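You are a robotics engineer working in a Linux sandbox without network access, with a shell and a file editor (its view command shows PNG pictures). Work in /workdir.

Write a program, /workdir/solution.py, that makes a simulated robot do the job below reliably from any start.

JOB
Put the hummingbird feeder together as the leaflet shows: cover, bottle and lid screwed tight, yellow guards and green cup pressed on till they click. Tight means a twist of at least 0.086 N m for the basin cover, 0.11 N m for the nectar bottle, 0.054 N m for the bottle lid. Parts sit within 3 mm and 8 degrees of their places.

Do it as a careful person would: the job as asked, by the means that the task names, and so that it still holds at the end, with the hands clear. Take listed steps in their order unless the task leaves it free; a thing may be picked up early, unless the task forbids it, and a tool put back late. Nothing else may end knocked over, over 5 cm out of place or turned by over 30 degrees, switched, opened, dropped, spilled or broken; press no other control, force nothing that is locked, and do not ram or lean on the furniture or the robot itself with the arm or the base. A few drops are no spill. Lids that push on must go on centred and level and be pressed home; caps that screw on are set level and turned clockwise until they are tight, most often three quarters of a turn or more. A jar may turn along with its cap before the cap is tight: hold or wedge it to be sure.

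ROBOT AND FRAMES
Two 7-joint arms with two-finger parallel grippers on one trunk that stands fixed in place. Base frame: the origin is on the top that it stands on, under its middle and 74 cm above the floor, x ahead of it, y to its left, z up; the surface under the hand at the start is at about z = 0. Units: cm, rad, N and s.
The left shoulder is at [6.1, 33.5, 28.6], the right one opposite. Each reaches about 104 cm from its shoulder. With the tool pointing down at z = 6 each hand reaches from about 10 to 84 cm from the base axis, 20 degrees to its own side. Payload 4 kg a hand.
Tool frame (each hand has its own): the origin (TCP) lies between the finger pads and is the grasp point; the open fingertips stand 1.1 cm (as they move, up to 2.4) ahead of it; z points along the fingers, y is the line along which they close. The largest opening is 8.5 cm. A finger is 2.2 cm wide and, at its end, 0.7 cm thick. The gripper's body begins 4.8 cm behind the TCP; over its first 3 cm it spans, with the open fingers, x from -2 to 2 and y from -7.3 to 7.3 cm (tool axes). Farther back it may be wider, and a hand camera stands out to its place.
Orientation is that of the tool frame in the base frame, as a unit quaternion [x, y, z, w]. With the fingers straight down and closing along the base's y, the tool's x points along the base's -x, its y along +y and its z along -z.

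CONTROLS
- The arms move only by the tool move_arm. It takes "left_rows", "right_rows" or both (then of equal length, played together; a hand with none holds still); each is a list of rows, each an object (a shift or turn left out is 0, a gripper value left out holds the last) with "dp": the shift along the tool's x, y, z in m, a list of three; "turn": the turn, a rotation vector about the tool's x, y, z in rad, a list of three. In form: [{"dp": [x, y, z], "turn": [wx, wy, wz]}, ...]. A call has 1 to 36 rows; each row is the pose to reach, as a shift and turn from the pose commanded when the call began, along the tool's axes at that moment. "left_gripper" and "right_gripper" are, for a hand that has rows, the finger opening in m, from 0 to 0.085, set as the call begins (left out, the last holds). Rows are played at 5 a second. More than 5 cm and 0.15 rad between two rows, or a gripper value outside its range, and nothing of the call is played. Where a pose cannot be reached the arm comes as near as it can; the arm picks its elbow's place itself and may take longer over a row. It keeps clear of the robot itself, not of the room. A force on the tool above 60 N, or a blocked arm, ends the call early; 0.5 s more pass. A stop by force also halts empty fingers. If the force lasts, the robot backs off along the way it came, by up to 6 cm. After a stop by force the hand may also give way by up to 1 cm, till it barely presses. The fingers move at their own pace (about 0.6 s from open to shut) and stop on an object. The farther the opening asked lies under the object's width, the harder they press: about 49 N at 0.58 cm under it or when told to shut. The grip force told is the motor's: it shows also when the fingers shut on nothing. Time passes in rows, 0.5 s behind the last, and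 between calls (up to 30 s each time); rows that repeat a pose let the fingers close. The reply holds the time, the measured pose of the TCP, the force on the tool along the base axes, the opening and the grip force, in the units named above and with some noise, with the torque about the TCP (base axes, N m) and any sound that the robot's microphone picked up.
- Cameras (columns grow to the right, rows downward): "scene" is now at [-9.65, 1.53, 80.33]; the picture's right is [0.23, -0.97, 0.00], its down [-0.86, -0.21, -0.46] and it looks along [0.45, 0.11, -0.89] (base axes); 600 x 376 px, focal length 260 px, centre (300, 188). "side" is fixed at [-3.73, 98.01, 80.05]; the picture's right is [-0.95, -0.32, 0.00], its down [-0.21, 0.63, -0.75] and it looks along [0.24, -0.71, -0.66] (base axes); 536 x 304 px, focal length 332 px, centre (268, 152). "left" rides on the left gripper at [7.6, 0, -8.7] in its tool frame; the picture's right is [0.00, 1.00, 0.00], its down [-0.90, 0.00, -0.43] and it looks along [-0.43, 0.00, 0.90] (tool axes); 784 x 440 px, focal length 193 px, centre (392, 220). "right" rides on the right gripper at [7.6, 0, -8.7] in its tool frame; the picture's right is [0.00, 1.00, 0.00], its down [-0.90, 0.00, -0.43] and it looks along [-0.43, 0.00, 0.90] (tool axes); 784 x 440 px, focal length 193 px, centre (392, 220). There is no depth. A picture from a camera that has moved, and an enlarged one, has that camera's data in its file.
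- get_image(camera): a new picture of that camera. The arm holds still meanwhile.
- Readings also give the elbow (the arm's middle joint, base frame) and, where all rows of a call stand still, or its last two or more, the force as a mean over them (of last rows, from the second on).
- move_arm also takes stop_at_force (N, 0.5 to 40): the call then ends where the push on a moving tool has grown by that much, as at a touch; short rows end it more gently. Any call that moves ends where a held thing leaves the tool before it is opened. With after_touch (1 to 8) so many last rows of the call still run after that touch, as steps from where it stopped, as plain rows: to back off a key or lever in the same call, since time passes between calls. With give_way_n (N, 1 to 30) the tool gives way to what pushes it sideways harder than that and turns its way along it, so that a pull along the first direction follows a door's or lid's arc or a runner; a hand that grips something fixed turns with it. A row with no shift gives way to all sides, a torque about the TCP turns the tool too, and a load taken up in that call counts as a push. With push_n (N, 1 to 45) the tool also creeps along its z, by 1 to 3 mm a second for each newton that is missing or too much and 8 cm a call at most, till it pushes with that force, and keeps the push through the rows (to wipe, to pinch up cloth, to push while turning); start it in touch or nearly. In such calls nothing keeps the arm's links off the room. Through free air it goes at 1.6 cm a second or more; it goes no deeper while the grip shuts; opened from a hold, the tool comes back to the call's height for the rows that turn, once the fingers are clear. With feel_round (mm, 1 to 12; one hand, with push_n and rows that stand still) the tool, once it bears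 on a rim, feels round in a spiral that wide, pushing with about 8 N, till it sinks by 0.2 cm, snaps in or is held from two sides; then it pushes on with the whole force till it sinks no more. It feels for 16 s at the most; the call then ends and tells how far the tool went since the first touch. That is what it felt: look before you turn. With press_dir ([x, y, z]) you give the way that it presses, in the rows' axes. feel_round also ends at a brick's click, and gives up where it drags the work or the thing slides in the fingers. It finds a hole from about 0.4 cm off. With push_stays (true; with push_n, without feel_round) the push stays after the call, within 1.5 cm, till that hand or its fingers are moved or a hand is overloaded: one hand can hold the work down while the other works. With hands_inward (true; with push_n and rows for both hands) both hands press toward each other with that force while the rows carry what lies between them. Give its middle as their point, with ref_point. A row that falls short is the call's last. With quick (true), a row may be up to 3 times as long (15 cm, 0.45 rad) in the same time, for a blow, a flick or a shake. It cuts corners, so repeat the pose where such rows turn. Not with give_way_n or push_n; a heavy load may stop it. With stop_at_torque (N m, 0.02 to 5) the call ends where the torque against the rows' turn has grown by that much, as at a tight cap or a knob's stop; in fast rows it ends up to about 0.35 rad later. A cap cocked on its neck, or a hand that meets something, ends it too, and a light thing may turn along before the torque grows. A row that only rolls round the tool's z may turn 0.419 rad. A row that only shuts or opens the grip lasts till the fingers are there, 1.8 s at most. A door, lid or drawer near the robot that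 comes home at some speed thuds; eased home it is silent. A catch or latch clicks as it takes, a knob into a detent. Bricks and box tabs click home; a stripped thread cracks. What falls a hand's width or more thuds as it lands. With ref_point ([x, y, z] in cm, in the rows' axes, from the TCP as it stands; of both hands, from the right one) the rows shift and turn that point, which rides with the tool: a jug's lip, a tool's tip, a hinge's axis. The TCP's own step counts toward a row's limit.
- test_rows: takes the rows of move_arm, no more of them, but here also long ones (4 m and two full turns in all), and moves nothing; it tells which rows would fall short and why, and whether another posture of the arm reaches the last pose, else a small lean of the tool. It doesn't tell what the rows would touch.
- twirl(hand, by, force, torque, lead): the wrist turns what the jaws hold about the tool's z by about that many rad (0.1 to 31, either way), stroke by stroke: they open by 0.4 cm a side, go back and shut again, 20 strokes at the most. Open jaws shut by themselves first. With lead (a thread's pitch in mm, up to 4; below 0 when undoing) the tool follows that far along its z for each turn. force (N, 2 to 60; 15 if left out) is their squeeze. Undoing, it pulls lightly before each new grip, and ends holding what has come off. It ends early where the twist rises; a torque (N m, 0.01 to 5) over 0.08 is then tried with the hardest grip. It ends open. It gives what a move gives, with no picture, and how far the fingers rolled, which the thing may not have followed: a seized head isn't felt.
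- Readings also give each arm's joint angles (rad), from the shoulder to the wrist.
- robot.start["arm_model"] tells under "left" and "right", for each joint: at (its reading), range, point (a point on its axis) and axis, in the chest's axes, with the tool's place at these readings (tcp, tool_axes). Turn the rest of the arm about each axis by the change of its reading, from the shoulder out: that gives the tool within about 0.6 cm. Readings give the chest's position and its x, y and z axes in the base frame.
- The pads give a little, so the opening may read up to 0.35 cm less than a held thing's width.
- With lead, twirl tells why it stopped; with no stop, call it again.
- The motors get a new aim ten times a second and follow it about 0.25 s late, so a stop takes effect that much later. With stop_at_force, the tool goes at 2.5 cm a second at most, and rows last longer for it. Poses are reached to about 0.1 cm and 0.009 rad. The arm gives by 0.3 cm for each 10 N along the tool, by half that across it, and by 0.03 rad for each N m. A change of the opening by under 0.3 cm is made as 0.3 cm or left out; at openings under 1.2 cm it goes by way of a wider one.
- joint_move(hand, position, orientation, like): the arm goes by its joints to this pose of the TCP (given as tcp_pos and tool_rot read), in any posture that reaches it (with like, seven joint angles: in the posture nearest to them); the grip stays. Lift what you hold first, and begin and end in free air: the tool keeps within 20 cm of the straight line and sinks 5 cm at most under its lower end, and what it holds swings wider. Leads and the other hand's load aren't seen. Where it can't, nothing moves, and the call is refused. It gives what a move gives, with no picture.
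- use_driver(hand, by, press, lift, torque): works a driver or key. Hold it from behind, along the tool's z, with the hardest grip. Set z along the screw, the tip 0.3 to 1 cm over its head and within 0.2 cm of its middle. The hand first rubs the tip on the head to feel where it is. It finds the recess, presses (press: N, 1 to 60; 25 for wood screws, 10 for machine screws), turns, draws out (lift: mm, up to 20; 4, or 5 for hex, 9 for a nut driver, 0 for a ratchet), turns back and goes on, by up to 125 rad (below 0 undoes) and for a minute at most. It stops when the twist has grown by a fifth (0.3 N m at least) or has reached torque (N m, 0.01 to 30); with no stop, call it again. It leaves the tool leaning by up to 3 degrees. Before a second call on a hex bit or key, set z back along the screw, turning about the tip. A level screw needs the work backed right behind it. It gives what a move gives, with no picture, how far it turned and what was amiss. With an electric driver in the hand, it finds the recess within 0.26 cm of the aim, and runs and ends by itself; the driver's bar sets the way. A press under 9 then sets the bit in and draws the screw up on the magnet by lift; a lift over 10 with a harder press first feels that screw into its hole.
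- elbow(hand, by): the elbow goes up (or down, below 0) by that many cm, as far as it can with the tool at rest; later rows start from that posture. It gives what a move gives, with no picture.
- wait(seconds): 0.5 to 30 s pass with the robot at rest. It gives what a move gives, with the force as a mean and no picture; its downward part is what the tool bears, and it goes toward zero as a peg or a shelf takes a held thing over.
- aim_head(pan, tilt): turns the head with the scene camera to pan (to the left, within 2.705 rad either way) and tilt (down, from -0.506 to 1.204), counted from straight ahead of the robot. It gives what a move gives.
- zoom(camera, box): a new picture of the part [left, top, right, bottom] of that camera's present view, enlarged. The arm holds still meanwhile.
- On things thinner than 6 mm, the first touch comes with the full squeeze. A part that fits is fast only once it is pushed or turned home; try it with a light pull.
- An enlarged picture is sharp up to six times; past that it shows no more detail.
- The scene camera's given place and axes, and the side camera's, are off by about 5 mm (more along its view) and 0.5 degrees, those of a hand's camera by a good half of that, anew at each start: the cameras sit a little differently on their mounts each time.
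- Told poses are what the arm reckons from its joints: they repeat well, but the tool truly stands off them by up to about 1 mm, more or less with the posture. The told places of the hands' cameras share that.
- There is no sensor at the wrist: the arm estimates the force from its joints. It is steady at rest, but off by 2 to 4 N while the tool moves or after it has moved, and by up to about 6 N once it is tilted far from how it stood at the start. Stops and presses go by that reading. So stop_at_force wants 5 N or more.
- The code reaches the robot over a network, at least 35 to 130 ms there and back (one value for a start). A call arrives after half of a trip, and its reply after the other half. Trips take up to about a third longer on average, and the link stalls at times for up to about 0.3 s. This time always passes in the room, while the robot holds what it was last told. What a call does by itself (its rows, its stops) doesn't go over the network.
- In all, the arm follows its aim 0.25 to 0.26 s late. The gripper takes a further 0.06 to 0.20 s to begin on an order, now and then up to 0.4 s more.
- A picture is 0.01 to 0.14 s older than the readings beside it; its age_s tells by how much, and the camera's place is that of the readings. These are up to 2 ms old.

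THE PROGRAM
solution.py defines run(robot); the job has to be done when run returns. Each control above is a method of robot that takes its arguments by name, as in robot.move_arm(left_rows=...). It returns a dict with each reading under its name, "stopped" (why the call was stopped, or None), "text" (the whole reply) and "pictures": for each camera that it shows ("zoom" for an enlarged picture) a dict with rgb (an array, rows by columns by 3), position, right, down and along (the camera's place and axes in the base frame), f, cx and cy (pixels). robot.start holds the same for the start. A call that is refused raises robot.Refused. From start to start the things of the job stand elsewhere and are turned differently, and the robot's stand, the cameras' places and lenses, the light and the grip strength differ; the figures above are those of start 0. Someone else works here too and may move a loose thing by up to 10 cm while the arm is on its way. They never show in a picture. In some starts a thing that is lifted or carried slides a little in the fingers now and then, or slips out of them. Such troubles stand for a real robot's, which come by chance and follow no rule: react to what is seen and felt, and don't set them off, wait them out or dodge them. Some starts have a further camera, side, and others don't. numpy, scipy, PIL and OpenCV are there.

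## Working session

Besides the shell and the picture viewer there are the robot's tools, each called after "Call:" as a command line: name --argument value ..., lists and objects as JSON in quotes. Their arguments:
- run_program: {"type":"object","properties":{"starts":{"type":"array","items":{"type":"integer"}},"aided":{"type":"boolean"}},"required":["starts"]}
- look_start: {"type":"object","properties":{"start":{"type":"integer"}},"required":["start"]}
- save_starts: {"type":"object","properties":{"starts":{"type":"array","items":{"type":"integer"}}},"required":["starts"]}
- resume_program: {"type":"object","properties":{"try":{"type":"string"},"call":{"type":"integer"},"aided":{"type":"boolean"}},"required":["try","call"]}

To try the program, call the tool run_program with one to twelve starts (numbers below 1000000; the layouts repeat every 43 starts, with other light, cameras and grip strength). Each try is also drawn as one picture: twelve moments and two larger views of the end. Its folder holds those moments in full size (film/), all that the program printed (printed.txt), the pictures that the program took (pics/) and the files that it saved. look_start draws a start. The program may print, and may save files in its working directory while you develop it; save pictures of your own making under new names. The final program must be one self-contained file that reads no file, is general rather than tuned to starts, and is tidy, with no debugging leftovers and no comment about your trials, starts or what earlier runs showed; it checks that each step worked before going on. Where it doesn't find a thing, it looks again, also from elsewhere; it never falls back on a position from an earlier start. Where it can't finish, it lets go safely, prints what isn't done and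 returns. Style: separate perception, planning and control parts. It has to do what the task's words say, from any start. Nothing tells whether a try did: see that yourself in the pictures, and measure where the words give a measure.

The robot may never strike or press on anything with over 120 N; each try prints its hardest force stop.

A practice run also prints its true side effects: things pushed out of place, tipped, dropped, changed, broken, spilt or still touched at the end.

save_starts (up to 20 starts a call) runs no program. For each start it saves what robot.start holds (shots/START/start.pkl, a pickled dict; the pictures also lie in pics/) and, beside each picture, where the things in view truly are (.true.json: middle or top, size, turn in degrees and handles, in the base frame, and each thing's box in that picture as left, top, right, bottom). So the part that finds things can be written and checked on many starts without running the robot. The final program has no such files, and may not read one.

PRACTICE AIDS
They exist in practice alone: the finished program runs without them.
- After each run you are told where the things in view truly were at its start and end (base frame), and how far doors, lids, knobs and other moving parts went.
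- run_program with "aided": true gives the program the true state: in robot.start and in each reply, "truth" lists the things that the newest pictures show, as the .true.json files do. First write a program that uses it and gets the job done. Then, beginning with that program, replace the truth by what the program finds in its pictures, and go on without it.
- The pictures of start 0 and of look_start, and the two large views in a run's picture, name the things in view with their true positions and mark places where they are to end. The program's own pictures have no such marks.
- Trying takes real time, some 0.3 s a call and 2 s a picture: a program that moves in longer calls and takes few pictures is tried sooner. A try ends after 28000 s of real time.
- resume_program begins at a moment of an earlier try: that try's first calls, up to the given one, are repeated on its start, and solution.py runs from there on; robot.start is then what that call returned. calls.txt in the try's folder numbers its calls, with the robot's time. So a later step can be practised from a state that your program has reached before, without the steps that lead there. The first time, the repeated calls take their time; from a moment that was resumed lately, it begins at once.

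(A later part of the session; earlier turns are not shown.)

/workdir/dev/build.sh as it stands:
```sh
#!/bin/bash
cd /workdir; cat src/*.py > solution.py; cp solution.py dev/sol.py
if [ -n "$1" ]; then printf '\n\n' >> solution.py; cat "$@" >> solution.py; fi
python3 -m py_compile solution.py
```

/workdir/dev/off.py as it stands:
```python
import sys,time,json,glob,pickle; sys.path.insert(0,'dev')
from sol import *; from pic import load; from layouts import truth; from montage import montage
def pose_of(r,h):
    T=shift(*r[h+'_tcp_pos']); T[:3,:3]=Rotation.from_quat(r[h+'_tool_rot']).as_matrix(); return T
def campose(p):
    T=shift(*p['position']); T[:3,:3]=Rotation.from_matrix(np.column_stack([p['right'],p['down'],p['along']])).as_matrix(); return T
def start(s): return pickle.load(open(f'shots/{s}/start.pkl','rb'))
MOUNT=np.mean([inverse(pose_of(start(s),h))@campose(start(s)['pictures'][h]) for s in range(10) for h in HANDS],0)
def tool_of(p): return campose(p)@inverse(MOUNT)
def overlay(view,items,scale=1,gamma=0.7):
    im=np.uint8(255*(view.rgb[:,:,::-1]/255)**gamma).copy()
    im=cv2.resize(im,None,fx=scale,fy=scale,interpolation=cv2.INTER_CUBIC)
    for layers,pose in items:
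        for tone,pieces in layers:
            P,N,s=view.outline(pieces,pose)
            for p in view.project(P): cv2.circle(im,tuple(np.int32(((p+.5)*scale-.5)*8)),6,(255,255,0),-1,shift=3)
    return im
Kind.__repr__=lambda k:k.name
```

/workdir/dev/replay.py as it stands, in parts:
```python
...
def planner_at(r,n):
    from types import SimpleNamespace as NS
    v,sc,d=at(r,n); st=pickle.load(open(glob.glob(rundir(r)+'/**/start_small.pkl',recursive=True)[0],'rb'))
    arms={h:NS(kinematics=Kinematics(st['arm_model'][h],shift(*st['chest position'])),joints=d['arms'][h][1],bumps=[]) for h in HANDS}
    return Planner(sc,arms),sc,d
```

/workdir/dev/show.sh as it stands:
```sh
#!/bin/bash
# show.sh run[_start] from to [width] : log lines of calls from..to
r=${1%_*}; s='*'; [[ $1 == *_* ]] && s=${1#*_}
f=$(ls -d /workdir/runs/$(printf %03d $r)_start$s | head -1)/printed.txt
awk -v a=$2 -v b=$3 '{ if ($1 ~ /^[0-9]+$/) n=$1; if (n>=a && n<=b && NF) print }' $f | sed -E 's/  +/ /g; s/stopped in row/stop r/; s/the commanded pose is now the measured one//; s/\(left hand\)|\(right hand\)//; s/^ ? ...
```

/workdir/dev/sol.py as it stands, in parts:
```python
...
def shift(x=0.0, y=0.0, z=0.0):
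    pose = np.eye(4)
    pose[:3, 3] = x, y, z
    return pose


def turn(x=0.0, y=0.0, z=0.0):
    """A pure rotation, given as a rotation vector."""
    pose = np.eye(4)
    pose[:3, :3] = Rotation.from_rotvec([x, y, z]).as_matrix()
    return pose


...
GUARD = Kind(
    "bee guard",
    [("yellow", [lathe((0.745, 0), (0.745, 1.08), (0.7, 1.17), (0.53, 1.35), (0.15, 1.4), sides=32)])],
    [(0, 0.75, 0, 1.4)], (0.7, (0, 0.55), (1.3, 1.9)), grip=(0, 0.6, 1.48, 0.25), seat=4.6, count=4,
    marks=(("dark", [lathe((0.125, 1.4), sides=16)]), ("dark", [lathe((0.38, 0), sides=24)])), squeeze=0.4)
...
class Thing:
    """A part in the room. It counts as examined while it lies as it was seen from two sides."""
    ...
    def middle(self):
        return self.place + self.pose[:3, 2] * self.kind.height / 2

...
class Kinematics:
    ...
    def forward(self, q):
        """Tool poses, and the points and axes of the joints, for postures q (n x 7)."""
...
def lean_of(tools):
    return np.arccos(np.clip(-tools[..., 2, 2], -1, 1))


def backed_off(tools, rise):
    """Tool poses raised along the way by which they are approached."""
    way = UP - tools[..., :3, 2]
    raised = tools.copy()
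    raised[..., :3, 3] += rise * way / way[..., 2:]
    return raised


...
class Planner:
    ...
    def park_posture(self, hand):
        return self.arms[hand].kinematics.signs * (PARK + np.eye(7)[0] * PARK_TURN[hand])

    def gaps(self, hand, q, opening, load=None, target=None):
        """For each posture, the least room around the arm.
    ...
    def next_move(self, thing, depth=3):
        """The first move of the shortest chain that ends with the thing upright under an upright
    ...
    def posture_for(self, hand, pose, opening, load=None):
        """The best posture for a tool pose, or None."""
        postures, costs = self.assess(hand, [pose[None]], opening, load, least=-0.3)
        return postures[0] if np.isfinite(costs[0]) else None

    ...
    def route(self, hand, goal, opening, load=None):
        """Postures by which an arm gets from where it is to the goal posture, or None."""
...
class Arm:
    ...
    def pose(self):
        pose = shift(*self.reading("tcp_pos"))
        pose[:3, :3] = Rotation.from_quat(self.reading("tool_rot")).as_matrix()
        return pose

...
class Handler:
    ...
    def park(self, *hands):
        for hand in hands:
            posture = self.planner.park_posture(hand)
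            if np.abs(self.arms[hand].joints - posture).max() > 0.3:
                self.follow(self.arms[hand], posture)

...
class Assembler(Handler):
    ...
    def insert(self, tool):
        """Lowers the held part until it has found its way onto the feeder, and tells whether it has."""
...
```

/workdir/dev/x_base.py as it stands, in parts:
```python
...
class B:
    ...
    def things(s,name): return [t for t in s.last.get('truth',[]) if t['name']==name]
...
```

```bash
cd /workdir; dev/show.sh 56_1 335 362 220
```

```text
335 . r 3r {gripper: 0.0233} [52.63,-16.84,11.82] F [0.7,0.1,-0.7] Tz -0.06 w 2.28 g 0.1 
336 < track_feeder True cover [ 48.47 -18.01] z2.58 y-165 t0.0 s0.90 TRUE [48.5,-18.0] y-75.0 t0 z[2.6,5.5] best 0.92 
336 > empty_hand
336 > mount bee guard
336 > fetch guard [34.01 15.06] z0.00 y0 t0.0 s1.80 TRUE [52.8,-16.9] y-3.0 t0 z[4.6,6.0]
336 < next_move Move(right c0.3 lean0 goal None) 
337 . r J [33.91,15.06,8.71] F [0.4,-0.2,-0.1] Tz -0.12 w 2.28 g 0.0 
337 > confirm guard [34.01 15.06] z0.00 y0 t0.0 s1.80 TRUE [52.8,-16.9] y-3.0 t0 z[4.6,6.0]
338 < update 
 guard [34.01 15.01] z0.00 y0 t0.0 s1.80 TRUE [34.1,15.0] y42.0 t0 z[0.0,1.4] missing [] 
338 < lies_as_thought True 
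338 < next_move Move(right c0.0 lean0 goal None) 
338 > close_on guard [34.01 15.01] z0.00 y0 t0.0 s1.80 TRUE [34.1,15.0] y42.0 t0 z[0.0,1.4] P([0. 0. 2.69] y180)
339 . r 1r [34.14,15.01,8.72] F [-0.1,0.3,0.4] Tz -0.11 w 2.28 g 0.0 
340 . r 9r {saf: 12} [34.02,15.01,4.2] F [-0.1,0.1,0.4] Tz 0.0 w 2.28 g 0.1 
341 . r 4r {saf: 10} [34.0,14.97,2.7] F [-0.2,-0.3,0.1] Tz 0.07 w 2.28 g 0.0 
342 . r 6r {gripper: 0.0108} [33.95,15.0,2.71] F [0.0,-0.1,-0.1] Tz 0.0 w 1.49 g 20.7 
343 . r 5r [33.99,14.99,8.67] F [-0.1,0.2,-0.8] Tz -0.12 w 1.49 g 20.7 
343 > line_up
344 . r J [37.86,9.92,9.51] F [1.9,0.5,0.9] Tz -0.01 w 1.06 g 0.0 stopped : the held thing left the tool; 
344 !! TROUBLE line_up what the right hand held slipped out of it
344 > empty_hand
345 . r 2r {gripper: 0.0233} [37.72,10.02,9.52] F [1.4,0.7,0.2] Tz 0.0 w 2.31 g 0.1 
346 . r 3r [37.66,9.97,12.53] F [0.2,-0.1,0.5] Tz -0.1 w 2.31 g 0.1 
346 > track_down guard [37.94 9.89] z6.80 y-22 t0.7 s1.80 TRUE [25.1,18.3] y143.0 t90 z[-0.2,1.6]
347 . r J [36.09,-3.41,22.08] F [0.4,1.0,-0.5] Tz -0.08 w 2.31 g 0.1 
349 . r J [48.43,18.12,22.02] F [1.2,-0.3,-0.5] Tz 0.01 w 2.31 g 0.0 
350 < likely_spots [[25.4,18.0,1.1],[45.0,13.8,0.7],[43.0,15.8,1.9],[41.4,18.2,0.3]] 
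351 . r J [33.26,14.34,9.8] F [1.2,0.6,0.0] Tz 0.01 w 2.31 g 0.1 
353 . r J [26.19,26.65,9.82] F [0.4,-0.8,0.0] Tz 0.0 w 2.31 g 0.1 
354 < examine guard [25.07 18.35] z0.75 y144 t90.0 s0.57 TRUE [25.1,18.3] y143.0 t90 z[-0.2,1.6] (1.0s cpu)
354 < track_down None guard [25.07 18.35] z0.75 y144 t90.0 s1.80 TRUE [25.1,18.3] y143.0 t90 z[-0.2,1.6] (2.1s cpu)
354 > mount bee guard
354 > fetch guard [25.07 18.35] z0.75 y144 t90.0 s1.80 TRUE [25.1,18.3] y143.0 t90 z[-0.2,1.6]
354 < next_move Move(right c5.1 lean35 goal [26. 18. 0.]) (1.0s cpu)
354 !! TROUBLE fetch the right arm has no clear way
354 > empty_hand
354 > mount bee guard
354 > fetch guard [25.07 18.35] z0.75 y144 t90.0 s1.80 TRUE [25.1,18.3] y143.0 t90 z[-0.2,1.6]
354 < next_move Move(right c5.1 lean35 goal [26. 18. 0.]) (1.1s cpu)
354 !! TROUBLE fetch the right arm has no clear way
354 > empty_hand
354 > mount bee guard
354 > fetch guard [25.07 18.35] z0.75 y144 t90.0 s1.80 TRUE [25.1,18.3] y143.0 t90 z[-0.2,1.6]
354 < next_move Move(right c5.1 lean35 goal [26. 18. 0.]) (1.1s cpu)
354 !! TROUBLE fetch the right arm has no clear way
354 > empty_hand
354 > mount bee guard
354 > fetch guard [25.07 18.35] z0.75 y144 t90.0 s1.80 TRUE [25.1,18.3] y143.0 t90 z[-0.2,1.6]
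354 < next_move Move(right c5.1 lean35 goal [26. 18. 0.]) (1.1s cpu)
354 !! TROUBLE fetch the right arm has no clear way
354 > empty_hand
354 > mount bee guard
354 > fetch guard [25.07 18.35] z0.75 y144 t90.0 s1.80 TRUE [25.1,18.3] y143.0 t90 z[-0.2,1.6]
354 < next_move Move(right c5.1 lean35 goal [26. 18. 0.]) (1.1s cpu)
354 !! TROUBLE fetch the right arm has no clear way
354 > empty_hand
354 > mount bee guard
354 > fetch guard [25.07 18.35] z0.75 y144 t90.0 s1.80 TRUE [25.1,18.3] y143.0 t90 z[-0.2,1.6]
354 < next_move Move(right c5.1 lean35 goal [26. 18. 0.]) (1.1s cpu)
354 !! TROUBLE fetch the right arm has no clear way
354 > empty_hand
354 > mount bee guard
354 > fetch guard [25.07 18.35] z0.75 y144 t90.0 s1.80 TRUE [25.1,18.3] y143.0 t90 z[-0.2,1.6]
354 < next_move Move(right c5.1 lean35 goal [26. 18. 0.]) (1.0s cpu)
354 !! TROUBLE fetch the right arm has no clear way
354 > empty_hand
354 > mount bee guard
354 > fetch guard [25.07 18.35] z0.75 y144 t90.0 s1.80 TRUE [25.1,18.3] y143.0 t90 z[-0.2,1.6]
354 < next_move Move(right c5.1 lean35 goal [26. 18. 0.]) (1.0s cpu)
354 !! TROUBLE fetch the right arm has no clear way
354 > empty_hand
354 > mount bee guard
354 > fetch guard [25.07 18.35] z0.75 y144 t90.0 s1.80 TRUE [25.1,18.3] y143.0 t90 z[-0.2,1.6]
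354 < next_move Move(right c5.1 lean35 goal [26. 18. 0.]) (1.1s cpu)
354 !! TROUBLE fetch the right arm has no clear way
Not done: bee guard,seal ring,nectar bottle,bottle lid,ant moat; the right arm has no clear way.
354 > empty_hand
355 . r J [32.72,-7.89,76.1] F [0.7,2.6,0.1] Tz -0.26 w 2.31 g 0.0 
TROUBLES [59 the fingers missed the perch ring,125 what the right hand held slipped out of it,142 what the right hand held slipped out of it,344 what the right hand held slipped out of it,354 the right arm has no clear w
END calls 355 t 613.1 mounted 9
```

```bash
cd /workdir && dev/build.sh && cat > /tmp/t6.py <<'EOF'
import sys; sys.path.insert(0,'dev')
from replay import *
np.set_printoptions(precision=2,suppress=True,linewidth=200)
pl,sc,d=planner_at('56_1',354)
print([(t.kind.name,t.middle.round(1)) for t in sc.things])
print(pl.arms['right'].joints, pl.arms['left'].joints)
g=Thing(GUARD,np.eye(4)); sc.things.append(g)
rng=np.random.default_rng(0)
for i in range(12):
  g.pose=shift(25.07,18.35,0.75)@turn(z=np.radians(143+180*(i%2)+rng.normal()*2))@turn(y=np.pi/2)@shift(z=-.7)@turn(z=rng.uniform(0,6.3))
  m=pl.next_move(g); hover=backed_off(g.pose@m.grasp,7); q=pl.posture_for(m.hand,hover,2.31); q0=pl.arms[m.hand].joints
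  r=pl.route(m.hand,q,2.31)
  print(m.hand,round(m.cost,1),np.degrees(lean_of(m.grasp)).round(),hover[:3,3],hover[:3,2],q,pl.gaps(m.hand,np.array([q0,q]),2.31), None if r is None else len(r))
EOF
python3 /tmp/t6.py
```

```text
[('feeder basin', array([ 48.5, -18. ,   1.7])), ('bottle lid', array([31.5,  0.5,  1.2])), ('nectar bottle', array([ 25.6, -14.7,   2.6])), ('ant moat', array([52. , -3.1,  2.4])), ('drying block', array([43.2, 15.9,  0.6])), ('seal ring', array([43.2, 15.9,  1.5])), ('port flower', array([ 52.7, -16.9,   4.2])), ('port flower', array([ 49.6, -22.3,   4.2])), ('port flower', array([ 47.3, -13.8,   4.2])), ('port flower', array([ 44.2, -19.1,   4.2])), ('bee guard', array([ 52.7, -16.9,   5.3])), ('bee guard', array([ 49.6, -22.3,   5.3])), ('bee guard', array([17.1, 15.7,  0.7])), ('perch ring', array([ 48.9, -18. ,   2.1])), ('basin cover', array([ 48.5, -18. ,   4. ]))]
[ 1.25  0.95  0.03  1.03 -0.02  1.17  2.44] [ 0.13  0.06  0.17  0.38 -0.04  1.97  0.01]
right 0.4 90.0 [24.87 18.5   9.59] [ 0.  0. -1.] [ 1.22  0.77  0.    1.42 -0.    0.95  1.28] [6.73 7.18] 1
right 3.0 35.0 [29.44 15.21  9.58] [-0.67  0.48 -0.57] [ 0.65  0.99  0.    1.46 -0.96  1.28  2.45] [6.73 7.44] 1
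right 0.4 90.0 [24.87 18.5   9.59] [ 0.  0. -1.] [ 1.22  0.77  0.    1.42 -0.    0.95  1.26] [6.73 7.18] 1
right 3.0 35.0 [29.51 15.31  9.58] [-0.68  0.46 -0.57] [ 0.65  1.    0.    1.43 -0.94  1.3   2.45] [6.73 7.44] 1
right 0.4 90.0 [24.87 18.51  9.59] [ 0.  0. -1.] [ 1.22  0.77  0.    1.42 -0.    0.95  1.25] [6.73 7.18] 1
right 3.0 35.0 [29.3  15.02  9.58] [-0.64  0.51 -0.57] [ 0.64  0.97  0.    1.51 -0.99  1.24  2.47] [6.73 7.44] 1
right 0.3 90.0 [25.07 18.35  9.89] [-0.  0. -1.] [ 1.21  0.76  0.    1.42 -0.    0.96  2.77] [6.73 7.48] 1
right 3.0 35.0 [29.22 14.93  9.58] [-0.63  0.52 -0.57] [ 0.64  0.96  0.    1.54 -1.01  1.22  2.48] [6.73 7.44] 1
right 0.4 90.0 [24.87 18.5   9.59] [ 0.  0. -1.] [ 1.22  0.77  0.    1.42 -0.    0.95  1.26] [6.73 7.18] 1
right 3.0 35.0 [29.41 15.17  9.58] [-0.66  0.48 -0.57] [ 0.65  0.99  0.    1.47 -0.96  1.27  2.46] [6.73 7.44] 1
right 0.4 90.0 [24.87 18.5   9.59] [ 0. -0. -1.] [ 1.22  0.77  0.    1.42 -0.    0.95  1.27] [6.73 7.18] 1
right 3.0 35.0 [29.29 15.01  9.58] [-0.64  0.51 -0.57] [ 0.64  0.97  0.    1.52 -0.99  1.24  2.47] [6.73 7.44] 1
```

```bash
cd /workdir && sed -i 's/143+180/53+180/' /tmp/t6.py && python3 /tmp/t6.py | tail -12
```

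```text
left 5.3 35.0 [28.29 22.66  9.58] [-0.49 -0.66 -0.57] [-0.26  0.81  0.    2.07 -0.58  1.18  2.96] [24.56  7.12] 2
left 5.1 45.0 [22.6  14.91  9.51] [ 0.41  0.57 -0.71] [1.46 0.68 0.   2.15 0.58 1.03 0.24] [24.56  3.5 ] 1
left 5.3 35.0 [28.39 22.59  9.58] [-0.51 -0.64 -0.57] [-0.25  0.81  0.    2.05 -0.57  1.19  2.96] [24.56  6.57] 2
left 4.8 45.0 [22.68 14.85  9.81] [ 0.4   0.58 -0.71] [1.45 0.68 0.   2.14 0.57 1.05 0.25] [24.56  3.78] 1
left 5.3 35.0 [28.41 22.57  9.58] [-0.51 -0.64 -0.57] [-0.25  0.81  0.    2.05 -0.57  1.19  2.96] [24.56  6.43] 2
right 5.1 35.0 [21.74 14.12  9.58] [ 0.51  0.64 -0.57] [ 1.56  0.77  0.    2.44 -0.63 -1.02 -0.05] [6.73 3.87] None
left 5.3 35.0 [28.65 22.37  9.58] [-0.54 -0.61 -0.57] [-0.21  0.82  0.    2.01 -0.54  1.22  2.95] [24.56  5.12] 2
right 5.2 35.0 [21.65 14.2   9.58] [ 0.52  0.63 -0.57] [ 1.58  0.77  0.    2.43 -0.68 -1.   -0.04] [6.73 3.23] None
left 5.3 35.0 [28.39 22.59  9.58] [-0.51 -0.64 -0.57] [-0.25  0.81  0.    2.05 -0.57  1.19  2.96] [24.56  6.56] 2
right 4.9 35.0 [21.89 14.01  9.58] [ 0.48  0.66 -0.57] [ 1.53  0.78  0.    2.46 -0.56 -1.04 -0.06] [6.73 4.53] None
left 5.3 35.0 [28.33 22.63  9.58] [-0.5  -0.65 -0.57] [-0.26  0.81  0.    2.06 -0.58  1.18  2.96] [24.56  6.91] 2
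right 5.1 35.0 [21.73 14.13  9.58] [ 0.51  0.64 -0.57] [ 1.57  0.77  0.    2.44 -0.64 -1.02 -0.05] [6.73 3.83] None
```

```bash
cd /workdir && cat > /tmp/t7.py <<'EOF'
import sys; sys.path.insert(0,'dev')
from replay import *
np.set_printoptions(precision=1,suppress=True,linewidth=200)
pl,sc,d=planner_at('56_1',354)
q=np.array([1.56,0.77,0.,2.44,-0.63,-1.02,-0.05]); q0=pl.arms['right'].joints; park=pl.park_posture('right'); K=pl.arms['right'].kinematics
print(park,K.signs,K.shoulder)
for a,b in ((q0,q),(q0,park),(park,q),(np.append(q[0],park[1:]),q)):
    P=np.linspace(a,b,16); print(pl.gaps('right',P,2.31)); 
print(K.forward(q)[1][0], K.forward(q)[0][0])
print(K.forward(np.linspace(np.append(q[0],park[1:]),q,8))[0][:,:3,3])
EOF
python3 /tmp/t7.py
```

```text
[ 0.8  0.1 -0.   0.4 -0.   1.9 -0. ] [ 1.  1. -1.  1. -1.  1. -1.] [  6.  -33.   28.6]
[ 6.7  4.5  2.6  0.7 -1.1 -2.4 -3.  -2.9 -2.1 -1.1 -0.6  0.2  1.4  3.   3.4  4. ]
[ 6.7  8.2  9.9 11.5  9.8  7.6  7.   8.2  8.3  8.   7.7  6.8  6.   5.2  4.4  3.6]
[3.6 4.3 5.  5.7 4.9 5.4 8.1 9.  9.4 7.5 5.9 4.9 5.1 7.  4.6 4. ]
[ 4.3  4.5  5.9  2.7 -0.9 -3.2 -5.4 -7.1 -6.7 -6.5 -5.8 -6.  -1.8  3.1  3.   4. ]
[[  6.  -33.   15.8]
 [  6.5 -33.   28.6]
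 [  7.3 -18.4  43.7]
 [  6.9  -3.7  58.8]
 [  6.2  -5.1  38. ]
 [  6.2  -5.8  27.4]
 [ 14.7   5.   17.9]] [[ 0.4  0.8  0.5 21.9]
 [ 0.4 -0.6  0.6 14.2]
 [ 0.8 -0.  -0.6  9.8]
 [ 0.   0.   0.   1. ]]
[[ 6.3  3.7 76.1]
 [ 3.6 18.4 69. ]
 [ 1.6 29.5 58.5]
 [ 1.4 36.1 45.9]
 [ 3.9 37.7 32.7]
 [ 8.9 33.9 20.7]
 [15.4 25.3 12.4]
 [21.9 14.2  9.8]]
```

```bash
cd /workdir && grep -n "mount nectar" runs/056_start22/printed.txt | head -3; n=$(grep "mount nectar" runs/056_start22/printed.txt | head -1 | awk '{print $1}'); dev/show.sh 56_22 $((n+28)) $((n+62)) 330
```

```text
617: 371  657.1  > mount nectar bottle
399 < track_feeder True cover [27.93 9.81] z2.58 y179 t0.0 s1.80 TRUE [27.9,10.0] y-1.0 t0 z[2.6,5.5] best 0.90 
399 < fit_held bottle [16.17 6.88] z6.98 y90 t0.9 s0.88 TRUE [16.2,7.0] y-91.0 t1 z[7.0,19.5] in tool [ 0.06 0.06 12.29] was [-0.02 0.04 12.3 ] rot [-0.02 0.92 0. ] 
399 < fit_held bottle [16.19 6.89] z7.02 y90 t0.7 s0.87 TRUE [16.2,7.0] y-91.0 t1 z[7.0,19.5] in tool [ 0.07 0.06 12.25] was [-0.02 0.04 12.3 ] rot [0.02 0.75 0. ] 
399 < line_up P([27.85 9.85 12.29] y15) 
399 > insert P([27.85 9.85 12.29] y15)
400 . l 5r [27.82,9.97,19.29] F [0.2,1.1,0.0] Tz 0.21 w 5.0 g 50.7 
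401 . l 2r [27.84,9.79,18.2] F [0.6,0.2,0.1] Tz 0.3 w 5.0 g 50.7 
402 . l 5r [27.87,9.87,18.1] F [1.4,-0.9,-1.3] Tz 0.21 w 5.0 g 51.3 
403 . l 5r [27.86,9.82,18.16] F [2.5,-0.2,-1.2] Tz 0.22 w 5.0 g 51.0 
404 . l 5r [27.89,9.87,18.14] F [2.7,1.0,-0.8] Tz 0.16 w 5.0 g 51.1 
405 . l 5r [27.79,9.84,18.14] F [1.4,0.4,0.3] Tz 0.31 w 5.0 g 51.4 
406 . l 5r [27.83,9.81,18.11] F [1.9,-0.3,-1.0] Tz 0.14 w 5.0 g 50.6 
407 . l 5r {saf: 6} [27.87,9.85,17.88] F [2.3,-0.7,-0.1] Tz 0.32 w 5.0 g 50.7 stop r 4 : the force on the tool changed by as much as was asked; the commanded pose now lies on the rows line,as far along as the tool got
408 . l 3r {saf: 6} [27.87,9.86,17.88] F [2.3,-0.5,-0.3] Tz 0.26 w 5.0 g 51.2 stop r 3 : the force on the tool changed by as much as was asked; the commanded pose now lies on the rows line,as far along as the tool got
409 . l 4r {push_n: 9,feel_round: 2} [27.89,9.71,17.91] F [3.3,4.9,7.2] Tz 0.16 w 5.0 g 50.8 the left tool went since the first touch: [0.04,-0.1,0.02]
410 . l 3r {push_n: 3} [27.84,9.66,17.92] F [3.8,4.1,2.7] Tz 0.18 w 5.0 g 50.7 
411 . l 3r [27.83,9.79,19.11] F [0.4,-0.2,-4.3] Tz 0.08 w 5.0 g 50.9 
411 > line_up
412 . l J [27.78,9.73,22.18] F [0.3,1.0,-2.7] Tz 0.0 w 5.0 g 51.1 
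413 . l J [16.27,6.72,19.32] F [2.5,0.6,-3.2] Tz 0.26 w 5.0 g 50.5 
413 > sight_feeder
414 < track_feeder False cover [27.93 9.81] z2.58 y179 t0.0 s1.80 TRUE [16.3,6.8] y-1.0 t0 z[4.0,7.0] best 0.43 
415 < track_feeder True cover [16.41 6.74] z2.58 y-174 t0.0 s1.80 TRUE [16.3,6.8] y-1.0 t0 z[4.0,7.0] best 0.47 
415 < fit_held bottle [16.32 6.69] z7.03 y90 t1.3 s0.00 TRUE [16.3,6.8] y-90.0 t0 z[6.4,19.0] in tool [ 0.18 0.06 12.29] was [ 0.06 0.06 12.29] rot [-0.01 0.26 -0. ] 
415 < fit_held bottle [16.32 6.69] z7.05 y90 t1.3 s0.00 TRUE [16.3,6.8] y-90.0 t0 z[6.4,19.0] in tool [ 0.18 0.06 12.27] was [ 0.06 0.06 12.29] rot [-0.01 0.26 0. ] 
415 !! TROUBLE sight_feeder the nectar bottle isnt where it was between the fingers
415 > empty_hand
415 > set_down P([34. 8. 0.] y-60)
416 . l J [16.2,6.7,22.38] F [2.6,0.5,-4.6] Tz 0.12 w 5.0 g 50.5 
417 . l J [33.63,7.64,18.0] F [-5.6,-2.6,14.2] Tz 0.19 w 5.0 g 51.3 
418 < fit_held bottle [33.32 7.5 ] z5.73 y-60 t4.9 s0.67 TRUE [33.4,7.6] y120.0 t2 z[5.0,17.7] in tool [ 0.8 0.2 12.27] was [ 0.06 0.06 12.29] rot [-0.74 3.56 0. ] 
418 < fit_held bottle [33.39 7.54] z5.21 y-60 t3.9 s0.75 TRUE [33.4,7.6] y120.0 t2 z[5.0,17.7] in tool [ 0.62 0.16 12.79] was [ 0.06 0.06 12.29] rot [-0.52 2.64 0. ] 
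418 < update 
 block [31.39 -4.96] z0.00 y32 t0.0 s1.28 TRUE [31.5,-4.9] y-148.0 t0 z[0.0,1.3] missing [] 
419 . l 1r [34.06,7.59,17.54] F [-8.4,-3.6,31.3] Tz 0.21 w 5.05 g 51.4 
420 . l 13r {saf: 8.0} [34.18,7.44,16.95] F [1.4,2.2,-2.3] Tz 0.16 w 5.05 g 51.1 stop r 4 : the force on the tool changed by as much as was asked; the commanded pose now lies on the rows line,as far along as the tool got
421 . l 11r {saf: 8.0} [34.15,7.45,16.76] F [0.9,1.1,-1.7] Tz 0.28 w 5.05 g 51.3 stop r 3 : the force on the tool changed by as much as was asked; the commanded pose now lies on the rows line,as far along as the tool got
422 . l 11r {saf: 8.0} [34.12,7.44,16.77] F [0.7,0.5,-1.7] Tz 0.18 w 5.05 g 50.6 stop r 3 : the force on the tool changed by as much as was asked; the commanded pose now lies on the rows line,as far along as the tool got
423 . l 1r [33.77,7.88,17.59] F [0.2,-0.3,-5.2] Tz 0.08 w 5.05 g 51.0 
423 !! TROUBLE set_down something is in the way of the nectar bottle
423 > empty_hand
423 > set_down P([34. 8. 0.] y0)
424 . l J [34.04,7.67,17.78] F [2.3,2.0,-4.0] Tz 0.22 w 5.05 g 50.7 
425 < fit_held bottle [34.06 7.52] z5.00 y0 t4.1 s0.44 TRUE [34.2,7.3] y180.0 t2 z[6.0,18.8] in tool [ 1.42 0.19 12.71] was [ 0.62 0.16 12.79] rot [-0.16 4.16 -0. ] 
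425 < fit_held bottle [34.11 7.17] z6.29 y0 t4.1 s0.66 TRUE [34.2,7.3] y180.0 t2 z[6.0,18.8] in tool [ 1.67 0.24 11.4 ] was [ 0.62 0.16 12.79] rot [-0.36 4.06 -0. ] 
425 < update 
 block [31.36 -5.17] z0.00 y32 t0.0 s1.28 TRUE [31.5,-4.9] y-148.0 t0 z[0.0,1.3] missing [] 
426 . l 1r [34.06,7.72,16.75] F [1.1,-0.1,1.6] Tz 0.39 w 5.05 g 51.1 
427 . l 11r {saf: 8.0} [34.1,7.75,16.7] F [0.6,-1.1,-1.9] Tz 0.34 w 5.05 g 51.4 stop r 3 : the force on the tool changed by as much as was asked; the commanded pose now lies on the rows line,as far along as the tool got
428 . l 11r {saf: 8.0} [34.02,7.74,16.68] F [1.4,-2.8,-1.3] Tz 0.18 w 5.05 g 50.6 stop r 3 : the force on the tool changed by as much as was asked; the commanded pose now lies on the rows line,as far along as the tool got
429 . l 1r [34.03,7.83,17.61] F [0.2,0.2,-4.3] Tz 0.06 w 5.05 g 50.8 
429 !! TROUBLE set_down something is in the way of the nectar bottle
429 > empty_hand
429 > set_down P([34. 8. 0.] y0)
430 . l 1r [34.03,7.66,17.86] F [-0.1,1.0,-4.0] Tz 0.1 w 5.05 g 50.6 
431 < fit_held bottle [34.04 7.64] z5.07 y-0 t2.5 s0.43 TRUE [34.1,7.3] y180.0 t1 z[6.2,18.8] in tool [ 1.11 0.13 12.75] was [ 0.62 0.16 12.79] rot [ 0.12 2.49 -0. ] 
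431 < fit_held bottle [34.09 7.27] z6.31 y-0 t2.5 s0.68 TRUE [34.1,7.3] y180.0 t1 z[6.2,18.8] in tool [ 1.4 0.19 11.48] was [ 0.62 0.16 12.79] rot [-0.11 2.49 -0. ] 
431 < update 
 block [31.39 -5.12] z0.00 y32 t0.0 s1.28 TRUE [31.5,-4.9] y-148.0 t0 z[0.0,1.3] missing [] 
432 . l 1r [34.08,7.76,16.66] F [1.0,2.0,0.1] Tz 0.3 w 5.05 g 50.2 
433 . l 11r {saf: 8.0} [34.12,7.72,16.62] F [0.9,1.5,-1.3] Tz 0.24 w 5.0 g 50.0 stop r 3 : the force on the tool changed by as much as was asked; the commanded pose now lies on the rows line,as far along as the tool got
```

```bash
cd /workdir && for r in 054_start3 056_start22 056_start34 056_start5; do echo $r; awk '/> screw_home/{p=1;c=0} p{ if ($0 ~ /push_n/) {print; c++}; if (c>=4) p=0}' runs/$r/printed.txt | sed -E 's/  +/ /g' | cut -c1-150; done; grep -B4 "> screw_home" runs/054_start3/printed.txt | sed -E 's/  +/ /g' | cut -c1-150
```

```text
054_start3
 79 155.9 . l 21r {'push_n': 15, 'stop_at_torque': 0.8} [51.93, 1.42, 6.7] F [-2.3, 2.9, 13.1] Tz -0.04 w 2.56 g 36.3 q3,7 -0.819 1.676 
 80 157.0 . l 3r {'push_n': 3} [51.91, 1.43, 6.7] F [1.7, -0.2, 2.7] Tz -0.1 w 2.56 g 36.0 q3,7 -0.819 1.677 
 85 170.0 . l 16r {'push_n': 15, 'stop_at_torque': 0.8} [51.87, 1.34, 6.48] F [-4.2, -2.8, 13.9] Tz -0.03 w 2.59 g 36.6 q3,7 0.33 0.588 
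 86 171.2 . l 3r {'push_n': 3} [51.87, 1.35, 6.48] F [-0.3, -5.5, 2.6] Tz 0.0 w 2.59 g 36.9 q3,7 0.328 0.588 
 389 582.5 . l 21r {'push_n': 15, 'stop_at_torque': 0.8} [52.07, 1.29, 17.06] F [0.2, 0.2, 13.1] Tz -0.01 w 5.06 g 33.0 q3,7 -0.826 2.049 
 390 583.7 . l 3r {'push_n': 3} [52.07, 1.3, 17.06] F [-0.4, -0.5, 1.5] Tz 0.0 w 5.06 g 32.8 q3,7 -0.824 2.051 
 395 600.1 . l 26r {'push_n': 15, 'stop_at_torque': 0.8} [52.21, 1.26, 16.71] F [-0.3, 0.6, 14.3] Tz -0.04 w 5.18 g 34.6 q3,7 -0.054 2.234 
 396 601.2 . l 3r {'push_n': 3} [52.19, 1.27, 16.72] F [1.9, -0.9, 3.9] Tz -0.03 w 5.18 g 33.7 q3,7 -0.056 2.232 
 432 667.1 . r 21r {'push_n': 12, 'stop_at_torque': 0.8} [52.4, 1.12, 18.12] F [-3.0, -0.5, 10.5] Tz 0.07 w 5.95 g 40.6 q3,7 0.756 -2.033 
 433 668.2 . r 3r {'push_n': 3} [52.39, 1.11, 18.12] F [-1.1, 0.4, 2.4] Tz 0.08 w 5.95 g 40.4 q3,7 0.756 -2.033 
 438 682.5 . r 16r {'push_n': 12, 'stop_at_torque': 0.8} [52.4, 1.13, 17.96] F [-2.9, -1.4, 10.1] Tz 0.24 w 5.92 g 40.5 q3,7 -0.464 -0.421 
 439 683.6 . r 3r {'push_n': 3} [52.4, 1.12, 17.97] F [-0.9, 0.2, 2.6] Tz 0.19 w 5.92 g 40.5 q3,7 -0.464 -0.422 
056_start22
 95 189.5 . l 21r {'push_n': 15, 'stop_at_torque': 0.8} [28.21, 9.96, 6.52] F [2.0, 3.6, 14.5] Tz 0.28 w 2.55 g 51.0 q3,7 -0.929 1.051 
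 96 190.7 . l 3r {'push_n': 3} [28.0, 9.93, 6.54] F [1.4, -1.3, 1.5] Tz 0.31 w 2.55 g 50.8 q3,7 -0.934 1.058 
 101 203.4 . l 16r {'push_n': 15, 'stop_at_torque': 0.8} [27.92, 9.85, 6.49] F [-0.4, 0.6, 14.8] Tz 0.26 w 2.55 g 50.9 q3,7 -0.237 0.506 
 102 204.6 . l 3r {'push_n': 3} [27.91, 9.9, 6.5] F [2.2, 0.3, 2.5] Tz 0.17 w 2.55 g 51.4 q3,7 -0.239 0.506 
056_start34
 100 166.3 . l 21r {'push_n': 15, 'stop_at_torque': 0.8} [40.58, 51.29, 6.59] F [-4.6, -0.2, 17.0] Tz 0.05 w 2.55 g 46.4 q3,7 -0.881 0.927 
 101 167.4 . l 3r {'push_n': 3} [40.56, 51.34, 6.6] F [-0.2, 1.0, 0.2] Tz 0.03 w 2.55 g 46.7 q3,7 -0.881 0.932 
 106 180.1 . l 16r {'push_n': 15, 'stop_at_torque': 0.8} [40.37, 51.44, 6.44] F [-7.8, 2.5, 14.9] Tz 0.04 w 2.55 g 45.7 q3,7 0.414 1.018 
 107 181.2 . l 3r {'push_n': 3} [40.62, 51.35, 6.46] F [0.5, 2.6, -1.1] Tz -0.05 w 2.55 g 46.2 q3,7 0.412 1.016 
056_start5
 65 124.6 . l 21r {'push_n': 15, 'stop_at_torque': 0.8} [34.37, 21.01, 6.61] F [-5.5, 2.8, 15.6] Tz 0.08 w 2.55 g 50.2 q3,7 -0.918 0.674 
 66 125.8 . l 3r {'push_n': 3} [34.48, 21.01, 6.62] F [-1.5, 2.0, 1.1] Tz 0.01 w 2.55 g 49.9 q3,7 -0.916 0.677 
 71 138.0 . l 16r {'push_n': 15, 'stop_at_torque': 0.8} [34.48, 21.09, 6.44] F [-3.9, 5.5, 13.9] Tz -0.06 w 2.55 g 49.7 q3,7 -0.396 0.307 
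 72 139.1 . l 3r {'push_n': 3} [34.51, 20.97, 6.43] F [-0.9, 0.3, 2.5] Tz -0.06 w 2.55 g 49.4 q3,7 -0.398 0.309 
 75 145.6 . l 4r [51.8, 1.41, 8.76] F [0.0, -1.7, -0.7] Tz 0.0 w 2.56 g 36.9 q3,7 0.028 -1.367 
 76 146.5 . l 2r [51.71, 1.38, 7.71] F [0.4, 0.7, 1.3] Tz 0.03 w 2.56 g 36.6 q3,7 0.03 -1.368 
 77 148.1 . l 5r [51.78, 1.39, 7.7] F [0.3, 0.2, 1.6] Tz -0.03 w 2.56 g 36.2 q3,7 0.031 -1.368 
 78 149.6 . l 5r {'stop_at_force': 6} [51.81, 1.36, 6.93] F [-0.5, -0.4, 2.4] Tz -0.2 w 2.56 g 36.1 q3,7 0.033 -1.368 
 78 149.6 > screw_home
--
 385 571.6 . l 5r [52.06, 1.36, 18.2] F [1.4, -1.2, 2.1] Tz 0.03 w 5.06 g 32.7 q3,7 0.03 -1.108 
 386 573.2 . l 5r [52.09, 1.36, 18.2] F [1.4, -0.7, 0.3] Tz -0.1 w 5.06 g 32.6 q3,7 0.03 -1.108 
 387 574.7 . l 5r [52.05, 1.28, 18.18] F [0.0, 0.5, 0.9] Tz -0.01 w 5.06 g 32.2 q3,7 0.03 -1.11 
 388 576.3 . l 5r {'stop_at_force': 6} [52.08, 1.3, 17.34] F [0.6, -0.2, 1.8] Tz -0.02 w 5.06 g 32.7 q3,7 0.03 -1.107 
 388 576.3 > screw_home
--
 428 656.1 . r 5r [52.28, 0.97, 19.28] F [-2.2, 0.2, -0.3] Tz 0.09 w 5.95 g 40.5 q3,7 -0.044 1.18 
 429 657.6 . r 5r [52.33, 0.88, 19.22] F [-1.6, 0.9, -0.9] Tz 0.08 w 5.95 g 40.4 q3,7 -0.044 1.18 
 430 659.2 . r 5r [52.35, 0.93, 19.22] F [-1.1, 2.0, -0.4] Tz 0.09 w 5.95 g 40.4 q3,7 -0.044 1.178 
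 431 660.7 . r 5r {'stop_at_force': 6} [52.31, 0.91, 18.35] F [-1.4, -0.5, 2.2] Tz 0.44 w 5.95 g 39.9 q3,7 -0.045 1.178 
 431 660.7 > screw_home
```

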